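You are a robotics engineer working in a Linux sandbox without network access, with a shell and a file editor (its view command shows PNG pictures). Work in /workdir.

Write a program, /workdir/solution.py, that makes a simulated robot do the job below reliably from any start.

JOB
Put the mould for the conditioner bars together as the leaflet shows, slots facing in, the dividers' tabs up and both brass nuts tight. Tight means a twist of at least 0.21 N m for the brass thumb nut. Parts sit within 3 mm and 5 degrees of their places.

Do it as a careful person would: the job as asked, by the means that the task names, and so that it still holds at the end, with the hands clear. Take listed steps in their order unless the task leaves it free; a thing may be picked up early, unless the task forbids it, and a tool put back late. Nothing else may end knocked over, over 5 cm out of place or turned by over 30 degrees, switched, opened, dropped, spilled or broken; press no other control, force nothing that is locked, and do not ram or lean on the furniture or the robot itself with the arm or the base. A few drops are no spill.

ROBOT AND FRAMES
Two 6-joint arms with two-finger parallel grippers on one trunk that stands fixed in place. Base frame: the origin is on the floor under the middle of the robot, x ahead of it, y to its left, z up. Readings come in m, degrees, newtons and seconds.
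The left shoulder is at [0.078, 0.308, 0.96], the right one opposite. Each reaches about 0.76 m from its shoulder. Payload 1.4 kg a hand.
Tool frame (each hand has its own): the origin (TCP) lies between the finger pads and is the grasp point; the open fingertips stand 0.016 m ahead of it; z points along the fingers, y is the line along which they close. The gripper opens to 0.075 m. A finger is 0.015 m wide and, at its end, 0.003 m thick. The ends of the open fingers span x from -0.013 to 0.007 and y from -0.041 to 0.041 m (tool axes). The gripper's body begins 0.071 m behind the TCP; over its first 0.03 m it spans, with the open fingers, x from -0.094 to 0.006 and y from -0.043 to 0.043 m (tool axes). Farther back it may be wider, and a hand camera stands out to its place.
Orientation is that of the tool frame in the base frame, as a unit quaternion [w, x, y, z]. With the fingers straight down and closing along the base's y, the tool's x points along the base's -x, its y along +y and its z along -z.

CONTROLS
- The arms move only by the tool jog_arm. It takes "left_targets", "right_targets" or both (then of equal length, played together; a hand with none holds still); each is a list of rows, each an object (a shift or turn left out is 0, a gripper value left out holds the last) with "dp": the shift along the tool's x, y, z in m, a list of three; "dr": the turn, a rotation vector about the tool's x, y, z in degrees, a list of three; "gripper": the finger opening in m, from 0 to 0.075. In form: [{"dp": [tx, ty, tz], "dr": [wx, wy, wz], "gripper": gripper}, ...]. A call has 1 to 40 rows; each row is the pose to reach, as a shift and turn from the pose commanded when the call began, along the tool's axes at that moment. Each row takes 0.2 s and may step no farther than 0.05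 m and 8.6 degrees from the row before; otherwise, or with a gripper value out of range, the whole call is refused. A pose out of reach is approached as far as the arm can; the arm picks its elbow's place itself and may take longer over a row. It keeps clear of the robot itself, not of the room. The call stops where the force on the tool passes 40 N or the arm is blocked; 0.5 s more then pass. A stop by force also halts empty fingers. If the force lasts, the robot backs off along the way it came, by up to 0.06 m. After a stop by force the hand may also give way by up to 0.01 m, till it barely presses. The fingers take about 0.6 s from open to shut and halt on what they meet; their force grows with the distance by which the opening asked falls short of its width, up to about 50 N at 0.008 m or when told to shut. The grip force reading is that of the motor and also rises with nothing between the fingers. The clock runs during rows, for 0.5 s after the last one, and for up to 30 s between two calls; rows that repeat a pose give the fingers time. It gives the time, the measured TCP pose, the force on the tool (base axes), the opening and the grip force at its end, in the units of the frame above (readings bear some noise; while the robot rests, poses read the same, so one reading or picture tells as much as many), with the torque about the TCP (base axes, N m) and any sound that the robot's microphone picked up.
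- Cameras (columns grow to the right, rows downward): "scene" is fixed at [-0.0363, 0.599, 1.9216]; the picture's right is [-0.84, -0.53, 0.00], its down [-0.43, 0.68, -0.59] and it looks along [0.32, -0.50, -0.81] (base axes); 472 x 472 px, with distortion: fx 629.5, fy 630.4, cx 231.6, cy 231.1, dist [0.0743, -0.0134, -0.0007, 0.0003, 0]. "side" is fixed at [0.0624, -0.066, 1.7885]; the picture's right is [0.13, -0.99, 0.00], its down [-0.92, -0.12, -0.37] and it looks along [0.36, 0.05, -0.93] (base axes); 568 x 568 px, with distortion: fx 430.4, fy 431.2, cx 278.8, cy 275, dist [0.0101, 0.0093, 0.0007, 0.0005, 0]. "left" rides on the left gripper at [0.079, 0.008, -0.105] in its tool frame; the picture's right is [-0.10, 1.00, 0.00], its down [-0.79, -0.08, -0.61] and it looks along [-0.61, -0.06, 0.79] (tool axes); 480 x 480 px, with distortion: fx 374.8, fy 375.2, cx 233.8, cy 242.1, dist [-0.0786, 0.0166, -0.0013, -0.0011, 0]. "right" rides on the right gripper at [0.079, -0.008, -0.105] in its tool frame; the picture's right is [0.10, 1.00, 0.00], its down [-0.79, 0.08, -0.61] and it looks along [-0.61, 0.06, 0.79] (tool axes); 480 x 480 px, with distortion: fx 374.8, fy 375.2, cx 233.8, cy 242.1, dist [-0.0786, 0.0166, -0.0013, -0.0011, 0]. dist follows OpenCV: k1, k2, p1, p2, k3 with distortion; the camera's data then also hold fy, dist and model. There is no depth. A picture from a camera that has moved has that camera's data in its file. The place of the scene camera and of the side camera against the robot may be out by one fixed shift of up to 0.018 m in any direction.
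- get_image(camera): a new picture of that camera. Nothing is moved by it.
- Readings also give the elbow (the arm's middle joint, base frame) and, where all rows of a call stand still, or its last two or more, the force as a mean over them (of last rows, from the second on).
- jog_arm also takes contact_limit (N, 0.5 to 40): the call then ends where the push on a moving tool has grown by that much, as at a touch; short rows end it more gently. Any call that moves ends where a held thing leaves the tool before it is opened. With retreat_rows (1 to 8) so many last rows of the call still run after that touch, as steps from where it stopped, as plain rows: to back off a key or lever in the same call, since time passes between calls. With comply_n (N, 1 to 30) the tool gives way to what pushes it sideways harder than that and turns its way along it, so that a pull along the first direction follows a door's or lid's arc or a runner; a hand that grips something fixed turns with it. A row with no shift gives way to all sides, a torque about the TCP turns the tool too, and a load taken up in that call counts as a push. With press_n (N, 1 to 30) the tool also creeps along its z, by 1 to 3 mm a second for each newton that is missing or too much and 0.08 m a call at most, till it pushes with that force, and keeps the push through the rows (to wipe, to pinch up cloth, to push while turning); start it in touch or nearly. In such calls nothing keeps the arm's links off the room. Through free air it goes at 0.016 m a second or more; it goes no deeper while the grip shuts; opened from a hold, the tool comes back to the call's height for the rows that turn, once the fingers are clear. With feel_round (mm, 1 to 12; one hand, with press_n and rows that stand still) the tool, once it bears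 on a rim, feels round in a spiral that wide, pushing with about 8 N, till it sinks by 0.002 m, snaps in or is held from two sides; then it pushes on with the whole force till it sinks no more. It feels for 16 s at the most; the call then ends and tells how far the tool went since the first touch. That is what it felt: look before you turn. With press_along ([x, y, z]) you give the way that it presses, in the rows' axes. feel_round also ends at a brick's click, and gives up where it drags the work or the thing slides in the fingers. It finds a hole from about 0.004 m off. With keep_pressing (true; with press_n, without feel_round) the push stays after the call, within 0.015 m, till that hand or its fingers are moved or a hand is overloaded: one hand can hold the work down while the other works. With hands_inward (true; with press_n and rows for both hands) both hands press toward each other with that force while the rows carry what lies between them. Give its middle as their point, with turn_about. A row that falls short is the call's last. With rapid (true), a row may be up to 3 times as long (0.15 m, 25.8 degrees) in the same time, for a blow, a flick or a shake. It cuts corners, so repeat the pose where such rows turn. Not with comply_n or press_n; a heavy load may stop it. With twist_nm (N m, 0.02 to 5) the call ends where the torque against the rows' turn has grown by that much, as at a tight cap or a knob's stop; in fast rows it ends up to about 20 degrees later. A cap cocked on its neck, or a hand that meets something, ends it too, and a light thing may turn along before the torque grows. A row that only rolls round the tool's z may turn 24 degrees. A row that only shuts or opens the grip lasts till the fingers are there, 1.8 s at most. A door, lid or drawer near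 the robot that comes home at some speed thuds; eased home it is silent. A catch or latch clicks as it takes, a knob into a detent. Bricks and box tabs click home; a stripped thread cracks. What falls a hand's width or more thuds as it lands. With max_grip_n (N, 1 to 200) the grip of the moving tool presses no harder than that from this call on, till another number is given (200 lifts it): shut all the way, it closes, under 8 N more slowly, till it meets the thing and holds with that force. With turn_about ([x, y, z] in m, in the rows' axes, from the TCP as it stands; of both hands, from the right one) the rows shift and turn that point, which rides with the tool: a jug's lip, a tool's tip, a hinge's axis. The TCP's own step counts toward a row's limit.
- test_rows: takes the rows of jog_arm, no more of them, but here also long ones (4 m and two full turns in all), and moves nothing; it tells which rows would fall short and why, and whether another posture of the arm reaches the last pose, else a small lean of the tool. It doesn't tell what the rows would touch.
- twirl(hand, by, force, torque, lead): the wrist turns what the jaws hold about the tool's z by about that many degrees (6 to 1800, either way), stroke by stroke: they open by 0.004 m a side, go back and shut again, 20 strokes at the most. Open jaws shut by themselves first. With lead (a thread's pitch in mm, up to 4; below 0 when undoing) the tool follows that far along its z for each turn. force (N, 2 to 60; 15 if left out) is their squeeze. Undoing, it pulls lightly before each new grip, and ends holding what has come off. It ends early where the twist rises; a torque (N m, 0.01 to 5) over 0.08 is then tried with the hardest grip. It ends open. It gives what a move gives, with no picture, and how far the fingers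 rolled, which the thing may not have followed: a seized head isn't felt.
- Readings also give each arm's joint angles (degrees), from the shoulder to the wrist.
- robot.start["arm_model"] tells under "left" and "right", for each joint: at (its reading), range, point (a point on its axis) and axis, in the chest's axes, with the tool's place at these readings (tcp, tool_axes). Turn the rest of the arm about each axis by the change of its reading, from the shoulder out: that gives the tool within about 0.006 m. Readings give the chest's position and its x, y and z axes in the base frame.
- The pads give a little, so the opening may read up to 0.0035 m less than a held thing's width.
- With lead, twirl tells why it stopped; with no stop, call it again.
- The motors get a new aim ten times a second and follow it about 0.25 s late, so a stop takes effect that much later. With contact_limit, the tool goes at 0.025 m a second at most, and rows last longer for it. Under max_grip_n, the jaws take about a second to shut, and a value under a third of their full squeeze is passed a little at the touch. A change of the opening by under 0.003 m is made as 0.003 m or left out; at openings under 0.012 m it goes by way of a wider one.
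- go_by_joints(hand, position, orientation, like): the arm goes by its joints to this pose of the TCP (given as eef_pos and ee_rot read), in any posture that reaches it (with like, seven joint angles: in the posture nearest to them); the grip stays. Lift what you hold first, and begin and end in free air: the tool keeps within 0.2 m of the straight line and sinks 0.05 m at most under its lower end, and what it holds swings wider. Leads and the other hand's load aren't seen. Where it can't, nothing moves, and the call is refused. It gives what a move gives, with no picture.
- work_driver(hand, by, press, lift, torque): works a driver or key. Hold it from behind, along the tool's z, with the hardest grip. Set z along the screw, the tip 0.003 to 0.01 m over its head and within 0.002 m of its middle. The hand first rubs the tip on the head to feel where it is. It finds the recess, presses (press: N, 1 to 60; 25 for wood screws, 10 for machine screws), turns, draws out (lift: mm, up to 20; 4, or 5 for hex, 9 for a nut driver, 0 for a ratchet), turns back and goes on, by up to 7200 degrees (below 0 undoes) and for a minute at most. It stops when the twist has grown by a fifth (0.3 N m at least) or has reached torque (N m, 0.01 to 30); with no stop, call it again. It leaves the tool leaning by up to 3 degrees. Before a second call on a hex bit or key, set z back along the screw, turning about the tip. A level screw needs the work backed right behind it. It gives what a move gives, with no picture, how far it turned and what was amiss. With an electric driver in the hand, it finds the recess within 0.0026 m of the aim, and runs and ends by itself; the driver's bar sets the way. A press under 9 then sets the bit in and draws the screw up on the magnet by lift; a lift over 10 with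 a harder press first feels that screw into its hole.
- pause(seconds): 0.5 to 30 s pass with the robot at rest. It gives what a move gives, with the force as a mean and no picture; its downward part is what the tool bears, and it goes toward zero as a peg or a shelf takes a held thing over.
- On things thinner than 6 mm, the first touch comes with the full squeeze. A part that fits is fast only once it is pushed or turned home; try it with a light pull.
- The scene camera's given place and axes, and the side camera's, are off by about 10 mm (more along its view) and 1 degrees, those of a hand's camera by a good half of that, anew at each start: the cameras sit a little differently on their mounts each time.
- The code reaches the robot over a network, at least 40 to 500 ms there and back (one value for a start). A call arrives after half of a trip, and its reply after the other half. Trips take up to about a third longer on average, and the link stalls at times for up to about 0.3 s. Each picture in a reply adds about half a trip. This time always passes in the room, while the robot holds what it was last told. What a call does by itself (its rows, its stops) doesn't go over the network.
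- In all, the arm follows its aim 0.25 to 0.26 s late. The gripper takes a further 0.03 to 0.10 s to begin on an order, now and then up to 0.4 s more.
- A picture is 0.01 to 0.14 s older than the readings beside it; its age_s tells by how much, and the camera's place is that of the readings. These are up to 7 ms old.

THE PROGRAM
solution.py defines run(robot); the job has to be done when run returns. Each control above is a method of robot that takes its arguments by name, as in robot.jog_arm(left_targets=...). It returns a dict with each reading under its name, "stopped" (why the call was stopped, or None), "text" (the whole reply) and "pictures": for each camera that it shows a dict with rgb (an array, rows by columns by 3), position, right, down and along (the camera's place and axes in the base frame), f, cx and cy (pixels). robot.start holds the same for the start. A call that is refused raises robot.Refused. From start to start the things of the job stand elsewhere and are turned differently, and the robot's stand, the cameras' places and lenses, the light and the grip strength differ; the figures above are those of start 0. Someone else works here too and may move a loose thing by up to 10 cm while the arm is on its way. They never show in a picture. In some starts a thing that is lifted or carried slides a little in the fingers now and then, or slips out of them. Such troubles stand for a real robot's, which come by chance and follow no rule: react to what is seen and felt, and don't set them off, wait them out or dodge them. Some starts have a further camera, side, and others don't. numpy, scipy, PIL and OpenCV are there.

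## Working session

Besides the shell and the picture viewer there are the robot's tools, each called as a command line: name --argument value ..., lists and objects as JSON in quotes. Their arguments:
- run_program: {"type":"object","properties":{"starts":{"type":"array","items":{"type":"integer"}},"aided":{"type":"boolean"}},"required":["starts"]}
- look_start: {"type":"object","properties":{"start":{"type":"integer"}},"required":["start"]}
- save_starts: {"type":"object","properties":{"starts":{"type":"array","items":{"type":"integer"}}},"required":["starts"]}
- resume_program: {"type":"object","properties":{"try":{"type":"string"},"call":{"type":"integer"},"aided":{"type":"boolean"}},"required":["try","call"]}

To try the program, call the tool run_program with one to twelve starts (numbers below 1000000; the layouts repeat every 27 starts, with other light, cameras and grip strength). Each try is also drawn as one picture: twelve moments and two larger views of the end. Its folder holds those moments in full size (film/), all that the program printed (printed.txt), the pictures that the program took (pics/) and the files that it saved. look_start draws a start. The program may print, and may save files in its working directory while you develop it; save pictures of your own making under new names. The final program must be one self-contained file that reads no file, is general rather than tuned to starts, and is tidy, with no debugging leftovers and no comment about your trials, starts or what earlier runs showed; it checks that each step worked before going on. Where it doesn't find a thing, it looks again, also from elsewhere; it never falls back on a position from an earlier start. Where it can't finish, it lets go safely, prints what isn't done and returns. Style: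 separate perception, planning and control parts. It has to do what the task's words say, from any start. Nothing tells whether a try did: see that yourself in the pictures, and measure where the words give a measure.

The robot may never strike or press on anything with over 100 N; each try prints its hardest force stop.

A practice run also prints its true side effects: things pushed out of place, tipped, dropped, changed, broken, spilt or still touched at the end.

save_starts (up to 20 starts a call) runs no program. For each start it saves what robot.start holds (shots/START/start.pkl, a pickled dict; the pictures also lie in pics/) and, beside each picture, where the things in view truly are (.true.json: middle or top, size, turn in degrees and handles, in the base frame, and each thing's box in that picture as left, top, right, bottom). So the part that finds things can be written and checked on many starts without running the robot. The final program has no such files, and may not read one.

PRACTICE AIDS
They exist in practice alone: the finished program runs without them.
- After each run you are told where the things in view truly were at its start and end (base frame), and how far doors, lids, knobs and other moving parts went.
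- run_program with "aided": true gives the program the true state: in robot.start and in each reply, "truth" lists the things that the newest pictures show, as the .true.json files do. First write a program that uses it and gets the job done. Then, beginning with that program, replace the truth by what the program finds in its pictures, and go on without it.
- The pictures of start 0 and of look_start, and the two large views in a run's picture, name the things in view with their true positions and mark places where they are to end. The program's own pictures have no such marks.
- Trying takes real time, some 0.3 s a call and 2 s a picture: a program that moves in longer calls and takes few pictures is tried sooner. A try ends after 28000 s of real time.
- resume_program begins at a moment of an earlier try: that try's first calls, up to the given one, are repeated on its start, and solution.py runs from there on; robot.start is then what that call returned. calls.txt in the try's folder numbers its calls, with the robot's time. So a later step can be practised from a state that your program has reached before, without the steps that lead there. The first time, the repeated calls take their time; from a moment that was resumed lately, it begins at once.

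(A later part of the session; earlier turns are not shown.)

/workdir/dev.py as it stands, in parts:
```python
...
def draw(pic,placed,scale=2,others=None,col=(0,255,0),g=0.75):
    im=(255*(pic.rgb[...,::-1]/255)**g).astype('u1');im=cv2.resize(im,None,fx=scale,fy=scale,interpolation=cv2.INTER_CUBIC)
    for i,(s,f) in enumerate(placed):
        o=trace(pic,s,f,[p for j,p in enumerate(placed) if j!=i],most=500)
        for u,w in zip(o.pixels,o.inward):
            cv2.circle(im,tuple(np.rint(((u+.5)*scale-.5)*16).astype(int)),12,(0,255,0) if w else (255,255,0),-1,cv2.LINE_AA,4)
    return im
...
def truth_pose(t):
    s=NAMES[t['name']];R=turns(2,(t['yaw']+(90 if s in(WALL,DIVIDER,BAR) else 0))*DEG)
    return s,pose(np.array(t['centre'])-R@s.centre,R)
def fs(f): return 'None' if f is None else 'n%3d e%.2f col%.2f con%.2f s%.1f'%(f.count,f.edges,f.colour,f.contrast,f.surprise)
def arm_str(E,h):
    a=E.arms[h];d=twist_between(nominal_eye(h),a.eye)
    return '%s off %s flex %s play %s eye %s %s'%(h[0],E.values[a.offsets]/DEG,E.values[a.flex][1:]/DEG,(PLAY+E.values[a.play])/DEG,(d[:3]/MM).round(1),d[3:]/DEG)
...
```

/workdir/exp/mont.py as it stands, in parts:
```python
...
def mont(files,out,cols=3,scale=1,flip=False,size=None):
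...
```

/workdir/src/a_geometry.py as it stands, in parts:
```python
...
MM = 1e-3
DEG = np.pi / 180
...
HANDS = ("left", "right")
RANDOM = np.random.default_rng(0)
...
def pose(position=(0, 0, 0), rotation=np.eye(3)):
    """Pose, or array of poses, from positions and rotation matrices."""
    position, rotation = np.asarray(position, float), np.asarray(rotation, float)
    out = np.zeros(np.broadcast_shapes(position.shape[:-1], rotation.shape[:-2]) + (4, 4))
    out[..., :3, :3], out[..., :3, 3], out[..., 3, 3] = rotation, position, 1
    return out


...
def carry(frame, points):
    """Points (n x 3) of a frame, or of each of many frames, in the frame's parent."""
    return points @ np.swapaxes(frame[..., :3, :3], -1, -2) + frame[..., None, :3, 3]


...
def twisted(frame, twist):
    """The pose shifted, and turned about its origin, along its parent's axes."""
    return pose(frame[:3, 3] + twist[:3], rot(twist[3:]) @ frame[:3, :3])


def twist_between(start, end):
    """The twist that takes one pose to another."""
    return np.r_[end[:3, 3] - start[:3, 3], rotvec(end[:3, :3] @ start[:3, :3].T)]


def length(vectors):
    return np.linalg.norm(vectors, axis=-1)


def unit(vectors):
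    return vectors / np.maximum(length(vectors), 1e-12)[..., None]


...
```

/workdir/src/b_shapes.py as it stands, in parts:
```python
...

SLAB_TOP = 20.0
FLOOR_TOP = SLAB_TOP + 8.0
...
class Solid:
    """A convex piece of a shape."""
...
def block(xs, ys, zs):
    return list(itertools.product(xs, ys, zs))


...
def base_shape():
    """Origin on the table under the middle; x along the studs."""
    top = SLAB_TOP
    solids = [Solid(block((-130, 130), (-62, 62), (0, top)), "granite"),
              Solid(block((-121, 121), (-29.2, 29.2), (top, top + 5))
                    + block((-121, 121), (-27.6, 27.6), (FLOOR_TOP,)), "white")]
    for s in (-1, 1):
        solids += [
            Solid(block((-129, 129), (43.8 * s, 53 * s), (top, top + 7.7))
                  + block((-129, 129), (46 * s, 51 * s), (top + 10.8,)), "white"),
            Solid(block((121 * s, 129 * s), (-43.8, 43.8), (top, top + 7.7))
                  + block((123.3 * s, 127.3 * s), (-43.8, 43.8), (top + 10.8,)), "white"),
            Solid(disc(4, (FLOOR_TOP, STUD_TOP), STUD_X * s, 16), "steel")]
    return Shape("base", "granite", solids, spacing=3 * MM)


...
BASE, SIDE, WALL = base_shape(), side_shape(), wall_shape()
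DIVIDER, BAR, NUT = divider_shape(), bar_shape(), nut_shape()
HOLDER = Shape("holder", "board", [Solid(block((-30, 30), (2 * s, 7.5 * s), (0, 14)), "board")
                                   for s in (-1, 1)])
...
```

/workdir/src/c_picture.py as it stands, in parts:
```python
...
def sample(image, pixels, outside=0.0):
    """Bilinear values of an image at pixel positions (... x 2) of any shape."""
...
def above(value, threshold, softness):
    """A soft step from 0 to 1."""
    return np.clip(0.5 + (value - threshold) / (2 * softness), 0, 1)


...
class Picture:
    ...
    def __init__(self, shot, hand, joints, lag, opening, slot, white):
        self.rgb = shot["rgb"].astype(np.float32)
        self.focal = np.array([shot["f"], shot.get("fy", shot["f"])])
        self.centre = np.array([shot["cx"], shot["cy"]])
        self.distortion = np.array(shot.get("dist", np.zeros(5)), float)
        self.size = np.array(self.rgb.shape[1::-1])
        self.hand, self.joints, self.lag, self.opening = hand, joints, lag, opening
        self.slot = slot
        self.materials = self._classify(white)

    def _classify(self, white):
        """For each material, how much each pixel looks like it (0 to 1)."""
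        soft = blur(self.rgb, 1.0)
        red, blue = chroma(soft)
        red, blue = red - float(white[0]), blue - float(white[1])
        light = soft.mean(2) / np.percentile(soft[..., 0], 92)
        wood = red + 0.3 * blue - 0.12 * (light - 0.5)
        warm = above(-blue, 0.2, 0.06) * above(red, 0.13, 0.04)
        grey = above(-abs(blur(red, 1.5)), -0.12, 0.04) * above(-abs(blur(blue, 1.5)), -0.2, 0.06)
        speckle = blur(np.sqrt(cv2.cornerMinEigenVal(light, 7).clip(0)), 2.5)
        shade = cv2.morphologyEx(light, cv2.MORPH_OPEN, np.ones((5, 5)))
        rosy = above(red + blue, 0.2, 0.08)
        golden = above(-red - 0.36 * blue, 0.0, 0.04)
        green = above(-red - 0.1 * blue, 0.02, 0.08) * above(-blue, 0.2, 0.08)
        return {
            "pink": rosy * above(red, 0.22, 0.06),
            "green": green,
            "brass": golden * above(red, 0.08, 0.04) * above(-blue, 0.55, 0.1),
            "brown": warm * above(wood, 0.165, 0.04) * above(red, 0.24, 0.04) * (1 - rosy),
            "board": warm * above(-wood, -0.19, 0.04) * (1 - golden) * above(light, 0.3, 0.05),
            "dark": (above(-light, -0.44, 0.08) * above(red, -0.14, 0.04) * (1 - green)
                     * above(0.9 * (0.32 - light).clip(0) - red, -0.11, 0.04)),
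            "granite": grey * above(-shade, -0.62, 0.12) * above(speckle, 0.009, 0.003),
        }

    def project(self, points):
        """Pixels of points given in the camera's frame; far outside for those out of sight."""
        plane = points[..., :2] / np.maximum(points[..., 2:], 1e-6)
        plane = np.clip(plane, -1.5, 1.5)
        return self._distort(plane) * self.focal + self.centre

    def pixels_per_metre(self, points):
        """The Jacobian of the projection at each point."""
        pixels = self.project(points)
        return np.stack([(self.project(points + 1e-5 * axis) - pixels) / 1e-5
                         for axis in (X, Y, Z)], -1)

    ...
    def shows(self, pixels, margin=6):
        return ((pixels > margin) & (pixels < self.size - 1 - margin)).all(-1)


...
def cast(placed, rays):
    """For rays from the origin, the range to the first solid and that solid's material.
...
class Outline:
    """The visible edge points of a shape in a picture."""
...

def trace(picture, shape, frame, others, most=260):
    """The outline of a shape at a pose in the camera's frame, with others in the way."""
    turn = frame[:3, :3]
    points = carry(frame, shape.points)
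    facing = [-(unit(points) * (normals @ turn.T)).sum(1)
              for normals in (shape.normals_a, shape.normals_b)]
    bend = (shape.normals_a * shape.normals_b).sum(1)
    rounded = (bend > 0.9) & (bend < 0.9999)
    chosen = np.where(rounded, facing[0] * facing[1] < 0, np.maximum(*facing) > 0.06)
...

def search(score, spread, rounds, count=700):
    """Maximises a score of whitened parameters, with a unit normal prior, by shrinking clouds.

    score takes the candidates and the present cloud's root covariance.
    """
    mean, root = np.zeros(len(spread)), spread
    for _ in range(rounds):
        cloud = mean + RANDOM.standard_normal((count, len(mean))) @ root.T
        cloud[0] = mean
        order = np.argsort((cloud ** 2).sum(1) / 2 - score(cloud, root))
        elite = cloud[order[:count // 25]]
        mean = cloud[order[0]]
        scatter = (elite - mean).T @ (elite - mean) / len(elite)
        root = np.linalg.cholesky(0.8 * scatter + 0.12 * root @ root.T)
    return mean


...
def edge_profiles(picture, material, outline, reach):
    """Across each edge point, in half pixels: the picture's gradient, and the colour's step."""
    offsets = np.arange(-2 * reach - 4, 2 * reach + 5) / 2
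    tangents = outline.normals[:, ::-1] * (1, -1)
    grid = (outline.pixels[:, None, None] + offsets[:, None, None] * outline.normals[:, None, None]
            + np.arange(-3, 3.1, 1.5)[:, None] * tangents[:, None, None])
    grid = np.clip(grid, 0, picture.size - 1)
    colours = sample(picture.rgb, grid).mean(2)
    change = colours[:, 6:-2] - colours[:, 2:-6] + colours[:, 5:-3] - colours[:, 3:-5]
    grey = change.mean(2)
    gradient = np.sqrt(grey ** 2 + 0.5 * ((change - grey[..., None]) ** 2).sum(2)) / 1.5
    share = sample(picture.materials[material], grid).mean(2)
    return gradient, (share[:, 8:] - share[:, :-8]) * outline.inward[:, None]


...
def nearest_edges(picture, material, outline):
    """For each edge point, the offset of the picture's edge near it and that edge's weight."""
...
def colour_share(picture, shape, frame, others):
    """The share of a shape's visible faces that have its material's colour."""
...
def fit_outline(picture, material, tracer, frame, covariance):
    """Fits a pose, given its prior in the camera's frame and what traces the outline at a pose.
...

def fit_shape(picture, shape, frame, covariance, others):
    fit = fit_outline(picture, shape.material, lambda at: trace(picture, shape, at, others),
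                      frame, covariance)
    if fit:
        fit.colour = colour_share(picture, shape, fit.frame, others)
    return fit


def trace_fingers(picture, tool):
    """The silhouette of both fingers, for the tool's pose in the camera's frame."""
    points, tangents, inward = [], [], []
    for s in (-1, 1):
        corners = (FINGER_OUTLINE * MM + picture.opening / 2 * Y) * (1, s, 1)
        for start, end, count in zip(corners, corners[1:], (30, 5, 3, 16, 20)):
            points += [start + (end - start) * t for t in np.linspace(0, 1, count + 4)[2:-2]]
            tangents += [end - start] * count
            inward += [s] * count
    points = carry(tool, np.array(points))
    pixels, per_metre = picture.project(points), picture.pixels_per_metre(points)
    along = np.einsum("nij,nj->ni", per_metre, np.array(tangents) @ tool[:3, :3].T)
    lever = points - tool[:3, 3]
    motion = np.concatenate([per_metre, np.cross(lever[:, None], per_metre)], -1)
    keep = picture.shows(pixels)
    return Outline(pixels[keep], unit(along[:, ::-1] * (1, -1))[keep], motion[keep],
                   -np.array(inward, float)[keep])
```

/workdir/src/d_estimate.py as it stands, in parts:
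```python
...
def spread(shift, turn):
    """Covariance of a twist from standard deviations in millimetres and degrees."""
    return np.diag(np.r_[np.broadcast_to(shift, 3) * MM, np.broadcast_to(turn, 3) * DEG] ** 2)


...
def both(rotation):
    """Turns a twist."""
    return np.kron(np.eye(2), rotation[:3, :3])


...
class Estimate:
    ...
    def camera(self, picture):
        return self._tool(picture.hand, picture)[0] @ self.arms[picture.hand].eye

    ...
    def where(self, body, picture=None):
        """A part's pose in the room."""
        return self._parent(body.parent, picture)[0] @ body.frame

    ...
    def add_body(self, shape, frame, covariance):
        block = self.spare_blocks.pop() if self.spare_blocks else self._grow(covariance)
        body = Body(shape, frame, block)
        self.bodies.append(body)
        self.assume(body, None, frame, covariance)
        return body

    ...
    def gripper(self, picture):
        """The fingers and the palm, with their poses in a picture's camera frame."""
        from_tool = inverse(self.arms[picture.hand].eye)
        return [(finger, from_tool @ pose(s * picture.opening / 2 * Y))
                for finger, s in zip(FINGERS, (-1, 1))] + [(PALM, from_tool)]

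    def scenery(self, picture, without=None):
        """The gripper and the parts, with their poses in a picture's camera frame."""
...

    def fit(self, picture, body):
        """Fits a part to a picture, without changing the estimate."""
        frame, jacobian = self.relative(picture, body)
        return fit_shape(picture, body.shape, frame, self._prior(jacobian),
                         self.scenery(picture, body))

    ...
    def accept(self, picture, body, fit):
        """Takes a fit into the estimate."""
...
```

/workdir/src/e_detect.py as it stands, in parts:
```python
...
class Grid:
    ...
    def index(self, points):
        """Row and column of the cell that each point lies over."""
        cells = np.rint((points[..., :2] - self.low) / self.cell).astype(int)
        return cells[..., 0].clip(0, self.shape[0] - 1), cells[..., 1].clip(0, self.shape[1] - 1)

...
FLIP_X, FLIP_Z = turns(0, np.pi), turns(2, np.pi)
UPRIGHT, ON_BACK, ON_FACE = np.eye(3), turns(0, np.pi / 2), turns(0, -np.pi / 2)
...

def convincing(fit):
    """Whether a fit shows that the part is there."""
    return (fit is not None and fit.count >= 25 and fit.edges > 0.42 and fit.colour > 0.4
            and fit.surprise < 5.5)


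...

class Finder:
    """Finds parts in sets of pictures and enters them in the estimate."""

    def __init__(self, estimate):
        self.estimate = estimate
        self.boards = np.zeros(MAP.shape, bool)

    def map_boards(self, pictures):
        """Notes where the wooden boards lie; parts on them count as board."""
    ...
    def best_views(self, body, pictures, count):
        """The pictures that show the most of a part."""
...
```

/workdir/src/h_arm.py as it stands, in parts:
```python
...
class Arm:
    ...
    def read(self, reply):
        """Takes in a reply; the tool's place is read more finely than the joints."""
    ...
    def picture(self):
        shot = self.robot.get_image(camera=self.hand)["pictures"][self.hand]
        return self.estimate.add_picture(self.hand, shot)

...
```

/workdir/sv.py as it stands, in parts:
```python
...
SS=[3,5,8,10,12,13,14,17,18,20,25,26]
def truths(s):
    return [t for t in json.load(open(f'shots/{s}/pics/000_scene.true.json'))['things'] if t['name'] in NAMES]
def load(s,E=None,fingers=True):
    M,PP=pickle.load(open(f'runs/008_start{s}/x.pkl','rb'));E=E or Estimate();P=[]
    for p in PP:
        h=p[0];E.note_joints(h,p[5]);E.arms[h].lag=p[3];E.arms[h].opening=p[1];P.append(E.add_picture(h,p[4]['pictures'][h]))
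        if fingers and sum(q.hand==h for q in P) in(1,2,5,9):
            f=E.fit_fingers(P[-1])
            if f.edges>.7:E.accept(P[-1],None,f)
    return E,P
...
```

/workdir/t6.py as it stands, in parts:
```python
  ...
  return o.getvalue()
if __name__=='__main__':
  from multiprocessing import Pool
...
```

View /workdir/v/a.png

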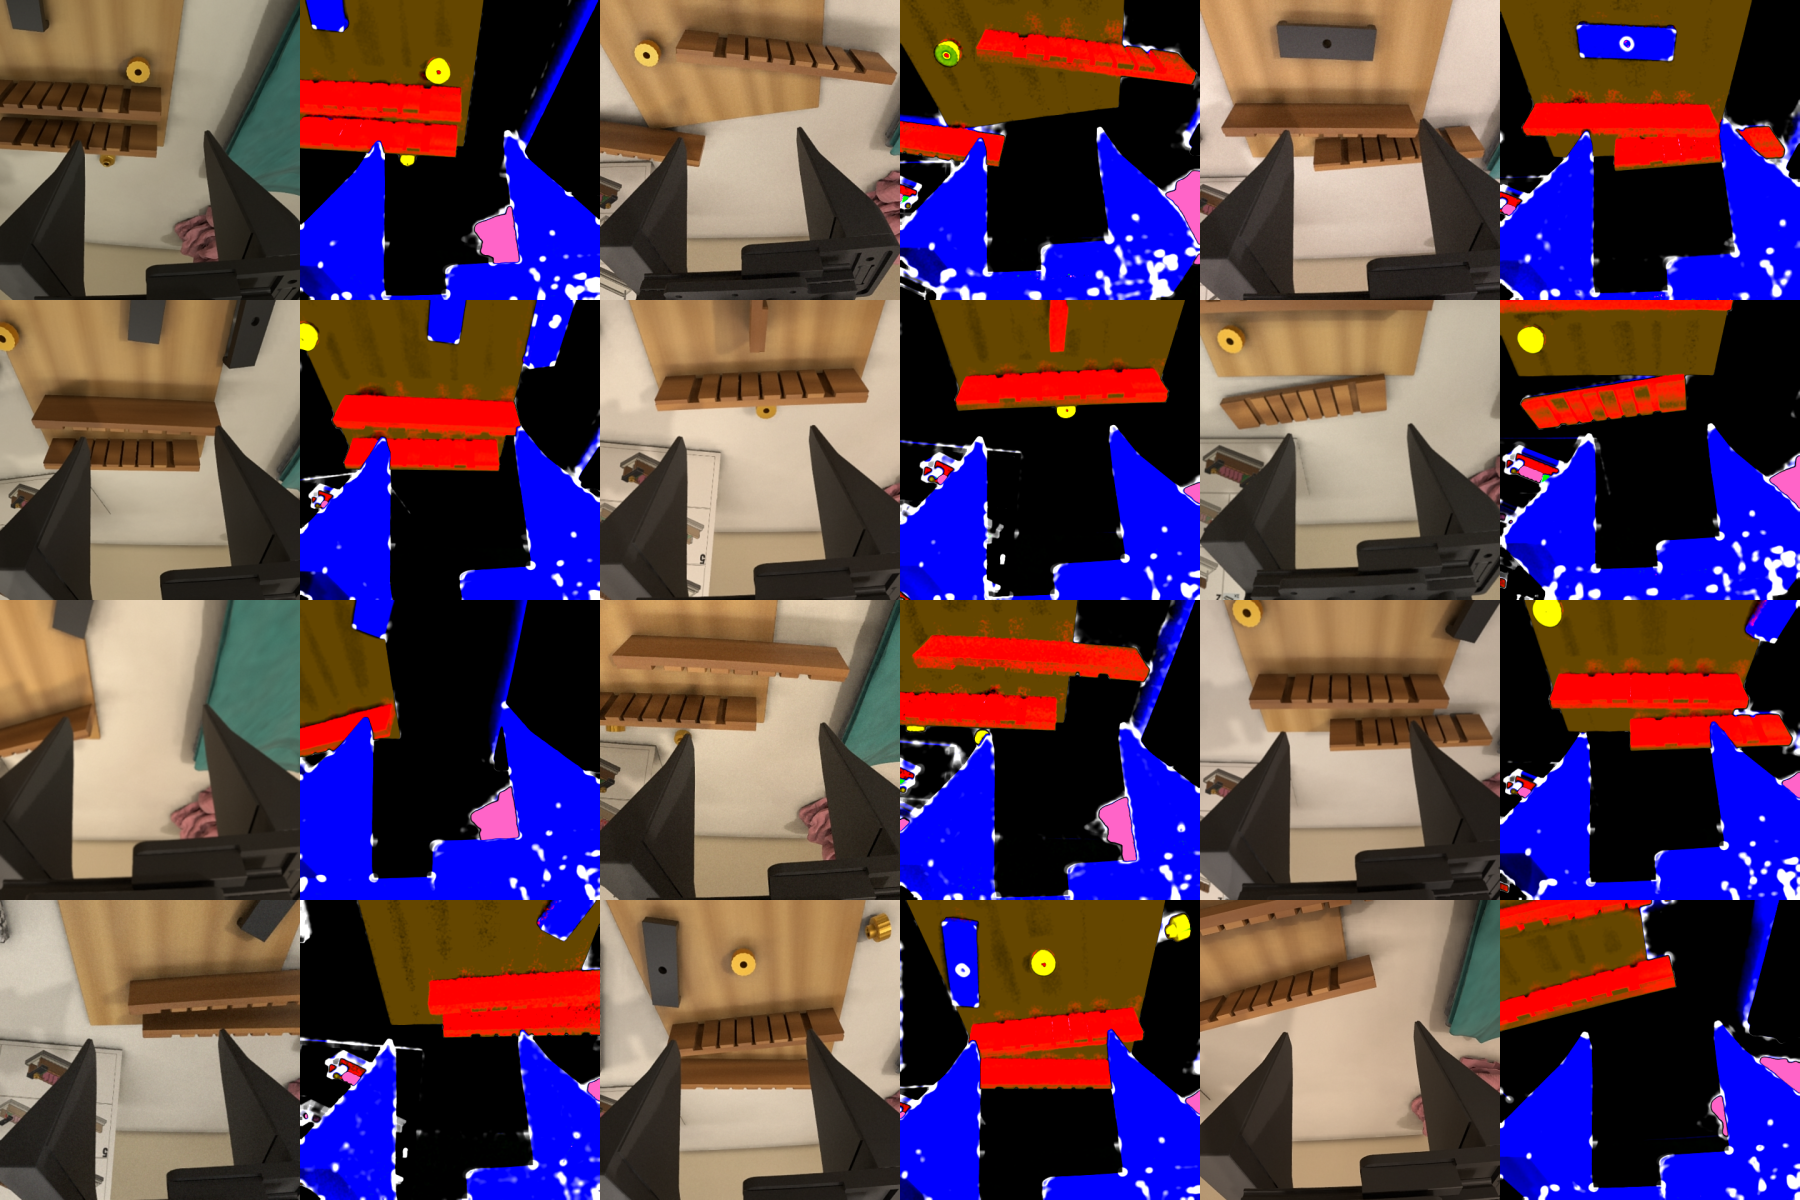

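```bash
cd /workdir && python3 - <<'E'
s=open('src/c_picture.py').read()
s=s.replace('''        self.materials = self._classify(white)
''','''        self.materials, self.borders = self._classify(white)
''')
s=s.replace('''        """For each material, how much each pixel looks like it (0 to 1)."""
''','''        """For each material, how much each pixel looks like it (0 to 1), and a layer that
        steps up sharply at its border."""
''')
s=s.replace('''        green = above(-red - 0.1 * blue, 0.02, 0.08) * above(-blue, 0.2, 0.08)
        return {
''','''        glare = above(soft[..., 0], 245, 6)
        green = above(-red - 0.1 * blue, 0.02, 0.08) * above(-blue, 0.2, 0.08) * (1 - glare)
        materials = {
''')
s=s.replace('''"brass": golden * above(red, 0.08, 0.04) * above(-blue, 0.55, 0.1),''','''"brass": golden * above(red + glare, 0.08, 0.04) * above(-blue, 0.55 - 0.1 * glare, 0.1),''')
s=s.replace('''above(speckle, 0.009, 0.003),
        }
''','''above(speckle, 0.009, 0.003),
        }
        return materials, dict(materials, granite=above(-light, -0.65, 0.25))
''')
s=s.replace("share = sample(picture.materials[material], grid).mean(2)","share = sample(picture.borders[material], grid).mean(2)")
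open('src/c_picture.py','w').write(s)
E
cat > bench.py <<'E'
# builds well-calibrated reference cases (picture, shape, frame in camera, others), then measures capture from wide priors
from sv import *
import os
def ref(s):
    E,P=load(s);T=truths(s);F=Finder(E);C=[]
    for t in T:
        sh,fr=truth_pose(t)
        if t['tilt']<2 and sh is not NUT:
            b=E.add_body(sh,fr,spread((.4,.4,.3),(.1,.1,.4)));b.in_holder=sh is DIVIDER
    for b in E.bodies:
        V=F.best_views(b,P,14 if b.shape is BASE else 3)
        if b.shape is SIDE:
            sc=[]
            for R in(UPRIGHT,FLIP_Z):
                b.frame=b.frame@pose(rotation=R);sc.append(sum(f.edges for f in[E.fit(p,b) for p in V] if f))
            if sc[0]>sc[1]:b.frame=b.frame@pose(rotation=FLIP_Z)
        for rnd in range(2):
          for p in list(V):
            fl=[f for f in[E.fit(p,b) for _ in range(4)] if f]
            if not fl:continue
            f=max(fl,key=lambda f:f.edges)
            if convincing(f) and f.edges>(.72,.55)[rnd]:E.accept(p,b,f);V.remove(p);C.append((P.index(p),b,f))
    L=[BASE,SIDE,WALL,DIVIDER,BAR,NUT]
    return [(s,k,L.index(b.shape),f.frame,f.edges) for k,b,f in C],[(E.arms[h].eye) for h in HANDS],[arm_str(E,h) for h in HANDS]
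L=[BASE,SIDE,WALL,DIVIDER,BAR,NUT]
def test(a):
    (C,eyes,_),which,sd,n=a;s=C[0][0];E,P=load(s,fingers=False);out=[];rng=np.random.default_rng(s)
    for h,e in zip(HANDS,eyes):E.arms[h].eye=e
    for _,k,i,fr,e in C:
        if i!=which:continue
        p=P[k];sh=L[i];cam=E.camera(p);B=both(cam).T;cov=B@spread(*sd)@B.T
        pts=carry(fr,sh.points);m=p.shows(p.project(pts))
        for _ in range(n):
            g=twisted(fr,np.linalg.cholesky(cov)@rng.standard_normal(6));t0=time.process_time()
            f=fit_shape(p,sh,g,cov,E.gripper(p),*ATT);dt=time.process_time()-t0
            err=99 if f is None else np.sqrt((length(p.project(carry(f.frame,sh.points[m]))-p.project(pts[m]))**2).mean())
            out.append((s,k,err,f.edges if f else 0,f.contrast if f else 0,f.colour if f else 0,e,m.mean(),dt))
    return out
ATT=[int(x) for x in os.environ.get('ATT','').split()]
if __name__=='__main__':
    from multiprocessing import Pool
    cv2.setNumThreads(1)
    if sys.argv[1]=='ref':
        R=Pool(2).map(ref,SS);pickle.dump(R,open('v/ref.pkl','wb'))
        for r in R:print(r[0][0][0],len(r[0]),*r[2],sep='\n ') if r[0][0][0] in(5,8) else 0
    else:
        R=pickle.load(open('v/ref.pkl','rb'));w=int(sys.argv[1]);sd=eval(sys.argv[2])
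        O=np.array(sum(Pool(2).map(test,[(r,w,sd,int(sys.argv[3])) for r in R]),[]));ok=O[:,2]<2
        print('n',len(O),'ok %.2f'%ok.mean(),'whole-view ok %.2f'%ok[O[:,7]>.85].mean(),'t %.3f'%O[:,8].mean(),'edges ok',np.percentile(O[ok,3],[2,10,50]),'bad',np.percentile(O[~ok,3],[10,50,90,100]),'con ok',np.percentile(O[ok,4],[2,10,50]),'bad',np.percentile(O[~ok,4],[10,50,90,100]))
        print('bad with high edges',O[~ok&(O[:,3]>.7)][:8,[0,1,2,3,6,7]].tolist().__repr__()[:0],O[~ok&(O[:,3]>.7)][:8,[0,1,2,3,6,7]])
E
time python3 bench.py ref; python3 bench.py 0 "((15,15,10),(2.5,2.5,3))" 2
```

```text
5
 13
 l off [ 0.01  0.11 -0.16  1.13  0.44 -3.18] flex [-0.01  0.01  0.37  0.26  0.04] play [ 0.15  0.06  0.06  0.11 -0.09  0.08] eye [10.1  2.8 -5.6] [-0.57 -0.49 -0.41]
 r off [-2.76  1.75 -1.42  8.11 -0.41 -3.87] flex [ 0.01 -0.02 -0.04 -0.07  0.01] play [0.17 0.1  0.1  0.08 0.21 0.13] eye [1.6 0.6 1.7] [0.41 0.25 0.32]
8
 41
 l off [ 0.15  3.31 -3.24  4.11  2.31 -2.44] flex [-0.08 -0.07  0.21  0.87  0.16] play [ 0.09  0.06  0.09  0.12 -0.01  0.09] eye [-4.5 -5.4  6.4] [ 0.05  0.43 -0.06]
 r off [ 0.43 -2.69  1.79 -1.74  0.84 -1.07] flex [ 0.1   0.02  0.74 -0.08 -0.06] play [0.01 0.1  0.1  0.1  0.07 0.08] eye [-3.4 -4.6  9.7] [1.26 0.12 0.57]
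n 290 ok 0.70 whole-view ok 0.75 t 0.089 edges ok [0.59 0.7  0.8 ] bad [0.64 0.76 0.84 0.9 ] con ok [0.16 0.2  0.35] bad [0.19 0.28 0.41 0.5 ]
bad with high edges  [[ 3.   16.    6.62  0.87  0.86  0.8 ]
 [ 3.   10.    2.74  0.74  0.74  1.  ]
 [ 3.   10.    3.76  0.78  0.74  1.  ]
 [ 3.   22.    9.91  0.82  0.76  0.67]
 [ 3.   22.    3.86  0.76  0.76  0.67]
 [ 3.    7.    5.8   0.85  0.77  0.59]
 [ 3.   20.    4.07  0.9   0.82  0.44]
 [ 3.   19.    2.04  0.8   0.73  0.97]]
real	0m54.339s
user	1m45.382s
sys	0m0.672s
```

```bash
cd /workdir && cat > geo.py <<'E'
# per-edge-line offsets of a shape from many fitted views
from sv import *
from scipy.spatial import cKDTree
L=[BASE,SIDE,WALL,DIVIDER,BAR,NUT]
def rows(p,sh,fr,others):
    o=trace(p,sh,fr,others,most=900);idx=cKDTree(p.project(carry(fr,sh.points))).query(o.pixels)[1]
    m,w=nearest_edges(p,sh.material,o);J=np.einsum('ni,nij->nj',o.normals,o.motion)
    return idx,J,J[:,:3]@fr[:3,:3],m,w
def solve(sh,V,sym,anchor):
    P=sh.points/MM;ax=abs(sh.tangents).argmax(1);straight_=abs(sh.tangents).max(1)>.999
    keys={};cols=np.full((len(P),3),-1);sg=np.ones((len(P),3))
    for i in range(len(P)):
        q=np.where(sym,abs(P[i]),P[i]).round(1);q[ax[i]]=np.nan
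        if not straight_[i] or (sh is BASE and P[i,2]>SLAB_TOP+11.5) or (sh is BASE and ax[i]==2 and P[i,2]>FLOOR_TOP):continue
        for d in range(3):
            if d!=ax[i]:cols[i,d]=keys.setdefault((str(q.tolist()),d),len(keys));sg[i,d]=np.sign(P[i,d]) if sym[d] else 1
    n=len(keys);x=np.zeros(n);D=[]
    for idx,J,G,m,w in V:
        A=np.zeros((len(idx),n+1))
        for d in range(3):A[np.arange(len(idx)),cols[idx,d]]+=G[:,d]*sg[idx,d]*MM
        D.append((A[:,:n],J*np.r_[[MM]*3,[DEG]*3],m,w,np.zeros(6)))
    pr=np.array([1/.1**2 if k[0] in anchor else 1/2.**2 for k in keys])
    for it in range(12):
        H=np.diag(pr);g=np.zeros(n);cnt=np.zeros(n)
        for A,J,m,w,t in D:
            r=m-A@x-J@t;W=w/(1+(r/(1.5 if it<4 else .8))**2)**2/4;Hi=np.linalg.inv(J.T*W@J+np.eye(6)*.05);t[:]=Hi@(J.T*W@(m-A@x));B=A.T*W@J
            H+=A.T*W@A-B@Hi@B.T;g+=A.T*W@m-B@Hi@(J.T*W@m);cnt+=(A!=0).T@W*4
        x=np.linalg.solve(H,g)
    sd=np.sqrt(np.diag(np.linalg.inv(H)));by={}
    for (k,d),i in keys.items():by.setdefault(k,[]).append('%s%+.1f(%.1f)'%('xyz'[d],x[i],sd[i]));by[k].append(int(cnt[i])) if len(by[k])==2 else 0
    for k,v in by.items():
        if v[2]>60:print(k,*v)
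if __name__=='__main__':
    R=pickle.load(open('v/ref.pkl','rb'));w=int(sys.argv[1]);sh=L[w];V=[]
    for C,eyes,_ in R:
        E,P=load(C[0][0],fingers=False)
        for h,e in zip(HANDS,eyes):E.arms[h].eye=e
        for s,k,i,fr,e in C:
            if i!=w:continue
            p=P[k];f=fit_shape(p,sh,fr,spread(1,.5),E.gripper(p))
            if f and f.edges>.66:V.append(rows(p,sh,f.frame,E.gripper(p)+[(HOLDER,f.frame)]*(sh is DIVIDER)))
    print(len(V));solve(sh,V,np.array([1,sh is not SIDE,0],bool),eval(sys.argv[2]))
E
python3 geo.py 0 "[]"
```

```text
136
[130.0, 62.0, nan] x+0.6(0.2) y-0.0(0.2) 458
[130.0, nan, 0.0] x+0.3(0.2) z+1.5(0.5) 639
[130.0, nan, 20.0] x-0.4(0.1) z+0.3(0.3) 1491
[nan, 62.0, 0.0] y-0.2(0.1) z+1.8(0.3) 2138
[nan, 62.0, 20.0] y+0.1(0.1) z-0.3(0.2) 4738
[121.0, nan, 28.0] x+0.0(0.1) z+0.4(0.3) 1373
[nan, 29.2, 25.0] y-0.4(0.0) z+0.5(0.2) 4081
[nan, 29.2, 20.0] y-0.6(0.1) z-0.7(0.3) 1922
[nan, 27.6, 28.0] y+0.1(0.0) z+0.3(0.2) 8891
[129.0, 53.0, nan] x+0.3(0.3) y-0.3(0.3) 115
[129.0, nan, 20.0] x+0.5(0.2) z+0.1(0.4) 1020
[129.0, nan, 30.8] x+0.4(0.2) z+0.3(0.4) 149
[nan, 53.0, 27.7] y-0.3(0.1) z+0.2(0.2) 6251
[nan, 53.0, 20.0] y-0.4(0.1) z-0.0(0.3) 2651
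[nan, 51.0, 30.8] y-0.2(0.1) z+0.5(0.2) 7797
[nan, 43.8, 20.0] y+0.4(0.1) z-0.5(0.3) 2300
[nan, 46.0, 30.8] y-0.3(0.0) z+0.5(0.2) 9167
[nan, 43.8, 27.7] y+0.0(0.0) z+0.3(0.2) 6429
[129.0, nan, 27.7] x+0.3(0.1) z+0.3(0.3) 1250
[127.3, nan, 30.8] x+0.1(0.1) z+0.6(0.2) 2160
[nan, 43.8, 30.8] y+0.1(0.2) z+0.4(0.4) 119
[121.0, 43.8, nan] x+0.5(0.6) y+0.2(0.4) 62
[121.0, nan, 20.0] x+0.6(0.3) z-0.1(0.5) 193
[123.3, nan, 30.8] x+0.2(0.1) z+0.4(0.2) 2501
[121.0, nan, 27.7] x+0.3(0.1) z+0.4(0.3) 1969
```

```bash
cd /workdir && python3 - <<'E'
s=open('src/b_shapes.py').read()
s=s.replace("SLAB_TOP = 20.0","SLAB_TOP = 18.0")
s=s.replace("block((-121, 121), (-29.2, 29.2), (top, top + 5))","block((-121, 121), (-29, 29), (top, top + 5.3))")
s=s.replace("""            Solid(block((-129, 129), (43.8 * s, 53 * s), (top, top + 7.7))
                  + block((-129, 129), (46 * s, 51 * s), (top + 10.8,)), "white"),
            Solid(block((121 * s, 129 * s), (-43.8, 43.8), (top, top + 7.7))
                  + block((123.3 * s, 127.3 * s), (-43.8, 43.8), (top + 10.8,)), "white"),""","""            Solid(block((-129.2, 129.2), (44 * s, 52.7 * s), (top, top + 8))
                  + block((-129.2, 129.2), (45.8 * s, 50.8 * s), (top + 11.2,)), "white"),
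            Solid(block((121.2 * s, 129.2 * s), (-44, 44), (top, top + 8))
                  + block((123.4 * s, 127.3 * s), (-44, 44), (top + 11.2,)), "white"),""")
open('src/b_shapes.py','w').write(s)
E
python3 bench.py ref >/dev/null; for w in 1 2 3 4; do python3 geo.py $w "[]" | awk 'NR==1 || $NF>150'; done;  python3 bench.py 0 "((15,15,10),(2.5,2.5,3))" 2
```

```text
57
[120.0, -7.0, nan] x+0.2(0.3) y+0.3(0.2) 612
[120.0, nan, 55.0] x+0.1(0.3) z-0.2(0.4) 249
[nan, -7.0, 0.0] y+0.0(0.5) z-0.1(0.7) 2370
[nan, -7.0, 55.0] y+0.3(0.1) z-0.2(0.3) 4730
[nan, 2.3, 55.0] y+0.1(0.2) z-0.2(0.3) 748
[120.0, 7.0, nan] x+0.1(0.2) y+0.3(0.2) 709
[80.8, 2.3, nan] x+0.9(0.3) y-0.4(0.3) 195
[nan, 7.0, 0.0] y+0.0(0.3) z-0.4(0.6) 1722
[nan, 7.0, 55.0] y+0.4(0.1) z-0.2(0.3) 3483
[80.8, 7.0, nan] x-0.0(0.2) y+0.3(0.2) 635
[70.2, 7.0, nan] x+0.2(0.2) y+0.3(0.2) 644
[49.8, 2.3, nan] x+0.9(0.2) y-1.3(0.7) 173
[49.8, 7.0, nan] x-0.1(0.1) y+0.3(0.2) 651
[46.2, 7.0, nan] x+0.2(0.1) y+0.2(0.2) 659
[25.8, 7.0, nan] x-0.1(0.1) y+0.3(0.2) 618
[22.2, 7.0, nan] x+0.2(0.1) y+0.2(0.2) 662
[1.8, 7.0, nan] x-0.1(0.1) y+0.2(0.2) 642
58
[33.5, nan, 2.0] x+0.0(0.4) z-0.8(0.8) 208
[33.5, 5.0, nan] x+0.0(0.2) y-0.0(0.1) 1632
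[33.5, nan, 47.0] x+0.1(0.2) z-0.5(0.6) 461
[nan, 5.0, 0.0] y-0.3(0.3) z-0.2(0.9) 741
[nan, 5.0, 47.0] y+0.1(0.0) z-0.5(0.6) 2720
93
[33.5, 1.5, nan] x-0.1(0.2) y+0.1(0.1) 1518
[nan, 1.5, 47.0] y+0.1(0.0) z+0.5(0.3) 1906
[17.0, 1.5, nan] x-0.1(0.1) y+0.0(0.1) 840
[nan, 1.5, 71.0] y+0.1(0.0) z+0.7(0.3) 1988
32
[52.2, 17.0, nan] x-0.0(0.3) y+0.0(0.2) 212
[52.2, nan, 10.0] x+0.1(0.2) z+0.1(0.3) 693
[nan, 17.0, 0.0] y-0.0(0.2) z-0.2(0.5) 454
[nan, 17.0, 10.0] y+0.1(0.1) z-0.2(0.3) 2487
[52.2, nan, -5.5] x-0.1(0.3) z-0.6(0.6) 312
n 288 ok 0.76 whole-view ok 0.82 t 0.099 edges ok [0.6  0.72 0.81] bad [0.57 0.75 0.87 0.92] con ok [0.13 0.18 0.31] bad [0.19 0.31 0.49 0.58]
bad with high edges  [[ 3.   16.   39.71  0.74  0.88  0.79]
 [ 3.   16.    2.43  0.92  0.88  0.79]
 [ 3.    9.    3.87  0.74  0.74  1.  ]
 [ 3.    7.   32.43  0.77  0.82  0.59]
 [ 5.   20.    6.54  0.83  0.78  0.79]
 [ 5.   20.    7.11  0.79  0.78  0.79]
 [ 5.   22.    6.08  0.77  0.64  1.  ]
 [ 5.   22.    6.08  0.78  0.64  1.  ]]
```

```bash
cd /workdir && cat > t15.py <<'E'
from sv import *
R=pickle.load(open('v/ref.pkl','rb'));ims=[]
for s,k in((5,22),(3,9)):
    C,eyes,st=[r for r in R if r[0][0][0]==s][0];E,P=load(s,fingers=False);p=P[k];print(st[1],p.focal,p.centre,p.distortion)
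    for h,e in zip(HANDS,eyes):E.arms[h].eye=e
    fr=[c[3] for c in C if c[1]==k and c[2]==0][0];B=both(E.camera(p)).T;cov=B@spread((15,15,10),(2.5,2.5,3))@B.T
    fl=[fit_shape(p,BASE,twisted(fr,np.linalg.cholesky(cov)@RANDOM.standard_normal(6)),cov,E.gripper(p)) for _ in range(8)]
    for f in fl:print(fs(f),B.T@twist_between(fr,f.frame)/np.r_[[MM]*3,[DEG]*3])
    f=max(fl,key=lambda f:f.edges);u=p.project(carry(fr,BASE.corners));lo=np.clip(u.min(0)-10,0,480).astype(int)*3;hi=np.clip(u.max(0)+10,0,480).astype(int)*3
    for x in(fr,f.frame):ims.append(cv2.resize(draw(p,[(BASE,x)],3,g=1.2)[lo[1]:hi[1],lo[0]:hi[0]],(600,750)))
mont(ims[:3],'v/a.png',3)
E
python3 t15.py
```

```text
r off [-2.98  2.47 -1.51  7.98 -0.69 -4.15] flex [-0.02 -0.03 -0.03 -0.06  0.01] play [0.19 0.1  0.1  0.08 0.23 0.13] eye [1.5 0.6 1.7] [0.41 0.26 0.32] [374.8 375.2] [233.8 242.1] [-0.08  0.02 -0.   -0.    0.  ]
n253 e0.77 col0.85 con0.31 s1.8 [-8.03 -6.84  4.07 -1.65 -2.31 -1.16]
n256 e0.79 col0.85 con0.30 s3.7 [-8.04 -6.83  4.04 -1.58 -2.33 -1.16]
n255 e0.77 col0.83 con0.31 s3.5 [-7.96 -6.68  3.91 -1.5  -2.29 -1.15]
n256 e0.79 col0.85 con0.31 s3.3 [-8.35 -7.2   4.38 -1.76 -2.29 -1.15]
n258 e0.53 col0.75 con0.27 s2.5 [-14.6   -2.03  -4.64   1.96   5.07   1.57]
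n256 e0.78 col0.85 con0.31 s2.6 [-8.2  -7.06  4.26 -1.73 -2.32 -1.16]
n256 e0.81 col0.85 con0.32 s2.1 [-8.36 -7.16  4.32 -1.77 -2.29 -1.15]
n258 e0.79 col0.85 con0.31 s3.3 [-8.   -6.76  4.03 -1.52 -2.31 -1.16]
r off [ 0.22 -2.43  2.38 -2.65  1.02  2.74] flex [ 0.06  0.05  0.6   0.24 -0.09] play [0.01 0.07 0.14 0.08 0.02 0.06] eye [4.  1.6 2.3] [-0.14 -0.4   0.15] [374.8 375.2] [233.8 242.1] [-0.08  0.02 -0.   -0.    0.  ]
n257 e0.73 col0.82 con0.18 s2.4 [-0.74 -0.28  0.34 -0.35  0.29 -0.52]
n257 e0.71 col0.82 con0.20 s1.7 [-3.62  2.17  2.55  0.24  0.5   0.21]
n258 e0.71 col0.81 con0.17 s3.5 [ 2.79 -1.76 -2.12 -0.21 -0.15 -0.13]
n256 e0.71 col0.79 con0.19 s2.9 [-5.31  1.8   3.48 -0.55  0.82 -1.12]
n258 e0.74 col0.82 con0.19 s2.1 [-1.23  0.16  0.7  -0.11  0.25 -0.25]
n258 e0.68 col0.83 con0.18 s2.6 [ 0.95 -0.25 -0.74  0.3   0.05  0.47]
n258 e0.71 col0.82 con0.20 s1.3 [-0.81 -0.12  0.39 -0.25  0.24 -0.43]
n258 e0.74 col0.81 con0.20 s2.2 [-5.56  2.28  3.71 -0.27  0.79 -0.73]
```

View /workdir/v/a.png

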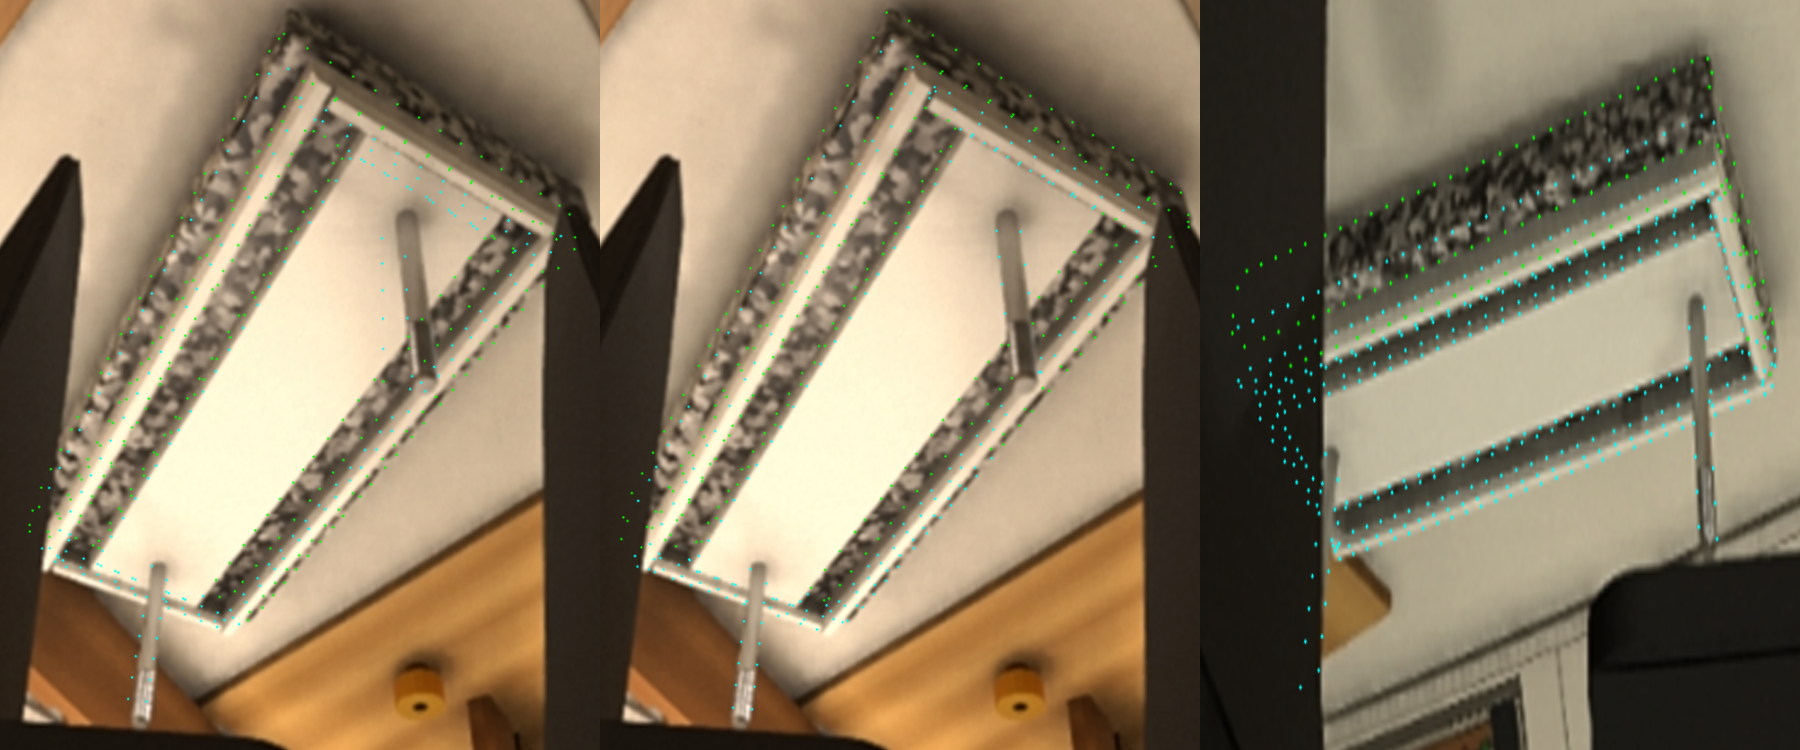

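```bash
cd /workdir && python3 - <<'E'
s=open('src/c_picture.py').read()
a=s.index("def trace(picture");b=s.index("def search(")
s=s[:a]+'''def most_telling(design, count):
    """Picks rows of a design matrix so that no direction is left to a few of them."""
    if len(design) <= count:
        return np.arange(len(design))
    scaled = design * np.repeat([3 * MM, 2 * DEG], 3)
    leverage = (scaled @ np.linalg.inv(scaled.T @ scaled / len(scaled) + np.eye(6)) * scaled).sum(1)
    chances = leverage + 0.1 * leverage.mean()
    for _ in range(3):
        chances = np.minimum(chances * count / chances.sum(), 1)
    return np.flatnonzero(np.diff(np.floor(np.cumsum(chances)), prepend=0))


def trace(picture, shape, frame, others, most=240):
    """The outline of a shape at a pose in the camera's frame, with others in the way."""
    turn = frame[:3, :3]
    points = carry(frame, shape.points)
    facing = [-(unit(points) * (normals @ turn.T)).sum(1)
              for normals in (shape.normals_a, shape.normals_b)]
    bend = (shape.normals_a * shape.normals_b).sum(1)
    rounded = (bend > 0.9) & (bend < 0.9999)
    chosen = np.where(rounded, facing[0] * facing[1] < 0, np.maximum(*facing) > 0.06)
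    chosen = np.flatnonzero(chosen & picture.shows(picture.project(points)))
    points = points[chosen]
    pixels = picture.project(points)
    per_metre = picture.pixels_per_metre(points)
    along = np.einsum("nij,nj->ni", per_metre, shape.tangents[chosen] @ turn.T)
    normals = unit(along[:, ::-1] * (1, -1))
    motion = np.concatenate([per_metre, np.cross((points - frame[:3, 3])[:, None], per_metre)], -1)
    design = np.einsum("ni,nij->nj", normals, motion)
    foreshortening = length(along) * points[:, 2] / picture.focal[0]
    keep = np.flatnonzero(foreshortening > (np.arange(len(points)) * 0.618034) % 1 * 0.8 + 0.1)
    keep = keep[most_telling(design[keep], 3 * most)]
    placed = others + [(shape, frame)]
    keep = keep[cast(placed, unit(points[keep]))[0] > length(points[keep]) - 0.8 * MM]
    keep = keep[most_telling(design[keep], most)]
    beside = pixels[keep] + np.array([2.5, -2.5])[:, None, None] * normals[keep]
    rays = picture.rays(beside).reshape(-1, 3)
    own = (cast(placed, rays)[1] == shape.material).reshape(2, -1)
    covered = (cast(others, rays)[0].reshape(2, -1) < length(points[keep]) - 4 * MM).any(0)
    keep, own = keep[~covered], own[:, ~covered]
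    return Outline(pixels[keep], normals[keep], motion[keep], own[0] * 1.0 - own[1])


'''+s[b:]
a=s.index("def fit_shape(");b=s.index("def trace_fingers")
s=s[:a]+'''def fit_shape(picture, shape, frame, covariance, others, attempts=1):
    """The best of some fits; the search is random, and ends once it repeats its best answer."""
    fits = []
    for _ in range(attempts):
        fit = fit_outline(picture, shape.material, lambda at: trace(picture, shape, at, others),
                          frame, covariance)
        if fit is None:
            break
        fit.colour = colour_share(picture, shape, fit.frame, others)
        fits = sorted(fits + [fit], key=merit, reverse=True)
        if len(fits) > 1 and fits[0].edges > 0.6:
            gap = twist_between(fits[0].frame, fits[1].frame)
            if gap @ fits[0].information @ gap < 20:
                break
    return fits[0] if fits else None


'''+s[b:]
e=open('src/e_detect.py').read()
a=e.index("def convincing");b=e.index("class Finder")
blk=e[a:b];e=e[:a]+e[b:]
s=s.replace("def most_telling(",blk+"def most_telling(")
open('src/c_picture.py','w').write(s);open('src/e_detect.py','w').write(e)
s=open('src/d_estimate.py').read()
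s=s.replace("def fit(self, picture, body):","def fit(self, picture, body, attempts=1):").replace("self.scenery(picture, body))","self.scenery(picture, body), attempts)")
open('src/d_estimate.py','w').write(s)
s=open('bench.py').read()
s=s.replace("[E.fit(p,b) for _ in range(4)]","[E.fit(p,b,8)]").replace("(.72,.55)","(.68,.5)").replace("m=p.shows(p.project(pts))","m=p.shows(p.project(pts))&(cast(E.gripper(p),unit(pts))[0]>1)")
open('bench.py','w').write(s)
E
python3 bench.py ref;python3 bench.py 0 "((15,15,10),(2.5,2.5,3))" 2; ATT=6 python3 bench.py 0 "((15,15,10),(2.5,2.5,3))" 1
```

```text
5
 14
 l off [ 0.09  0.37 -0.34  1.2   0.44 -3.37] flex [-0.02  0.01  0.06  0.31  0.08] play [ 0.12  0.12  0.04  0.11 -0.01  0.06] eye [10.1  2.8 -5.6] [-0.58 -0.49 -0.42]
 r off [-2.91  2.61 -1.45  8.05 -0.85 -3.62] flex [-0.05 -0.04  0.28  0.22  0.07] play [0.08 0.1  0.11 0.09 0.18 0.09] eye [1.6 0.6 1.7] [0.4  0.21 0.32]
8
 43
 l off [ 0.22  3.47 -3.59  4.35  2.36 -2.4 ] flex [-0.06 -0.07  0.11  0.9   0.17] play [ 0.1   0.06  0.09  0.13 -0.02  0.1 ] eye [-4.5 -5.3  6.4] [ 0.06  0.43 -0.05]
 r off [ 0.52 -2.63  1.85 -1.96  1.04 -0.94] flex [ 0.1   0.06  0.5   0.05 -0.15] play [0.03 0.1  0.1  0.1  0.11 0.09] eye [-3.4 -4.9  9.8] [1.16 0.1  0.5 ]
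n 294 ok 0.82 whole-view ok 0.88 t 0.083 edges ok [0.61 0.73 0.82] bad [0.58 0.73 0.84 0.9 ] con ok [0.14 0.19 0.3 ] bad [0.2  0.26 0.43 0.49]
bad with high edges  [[ 3.   16.    2.51  0.88  0.85  0.79]
 [ 3.    9.    4.26  0.74  0.72  0.78]
 [ 3.   22.   12.21  0.78  0.79  0.42]
 [ 3.   20.    4.33  0.78  0.89  0.44]
 [ 5.   20.    6.3   0.81  0.78  0.75]
 [ 5.   20.    8.3   0.82  0.78  0.75]
 [ 5.   22.    5.67  0.82  0.59  0.98]
 [ 5.   22.    5.63  0.8   0.59  0.98]]
n 147 ok 0.86 whole-view ok 0.91 t 0.208 edges ok [0.64 0.73 0.83] bad [0.69 0.74 0.87 0.91] con ok [0.14 0.19 0.3 ] bad [0.2  0.26 0.42 0.47]
bad with high edges  [[ 3.   16.    2.22  0.89  0.85  0.79]
 [ 3.   22.    5.9   0.75  0.79  0.42]
 [ 5.   20.    8.3   0.84  0.78  0.75]
 [ 5.   22.    5.64  0.83  0.59  0.98]
 [ 5.   21.    5.49  0.79  0.67  0.72]
 [ 5.   15.    8.97  0.87  0.51  0.49]
 [10.   15.    4.43  0.79  0.71  0.66]
 [10.   18.    2.22  0.73  0.66  0.5 ]]
```

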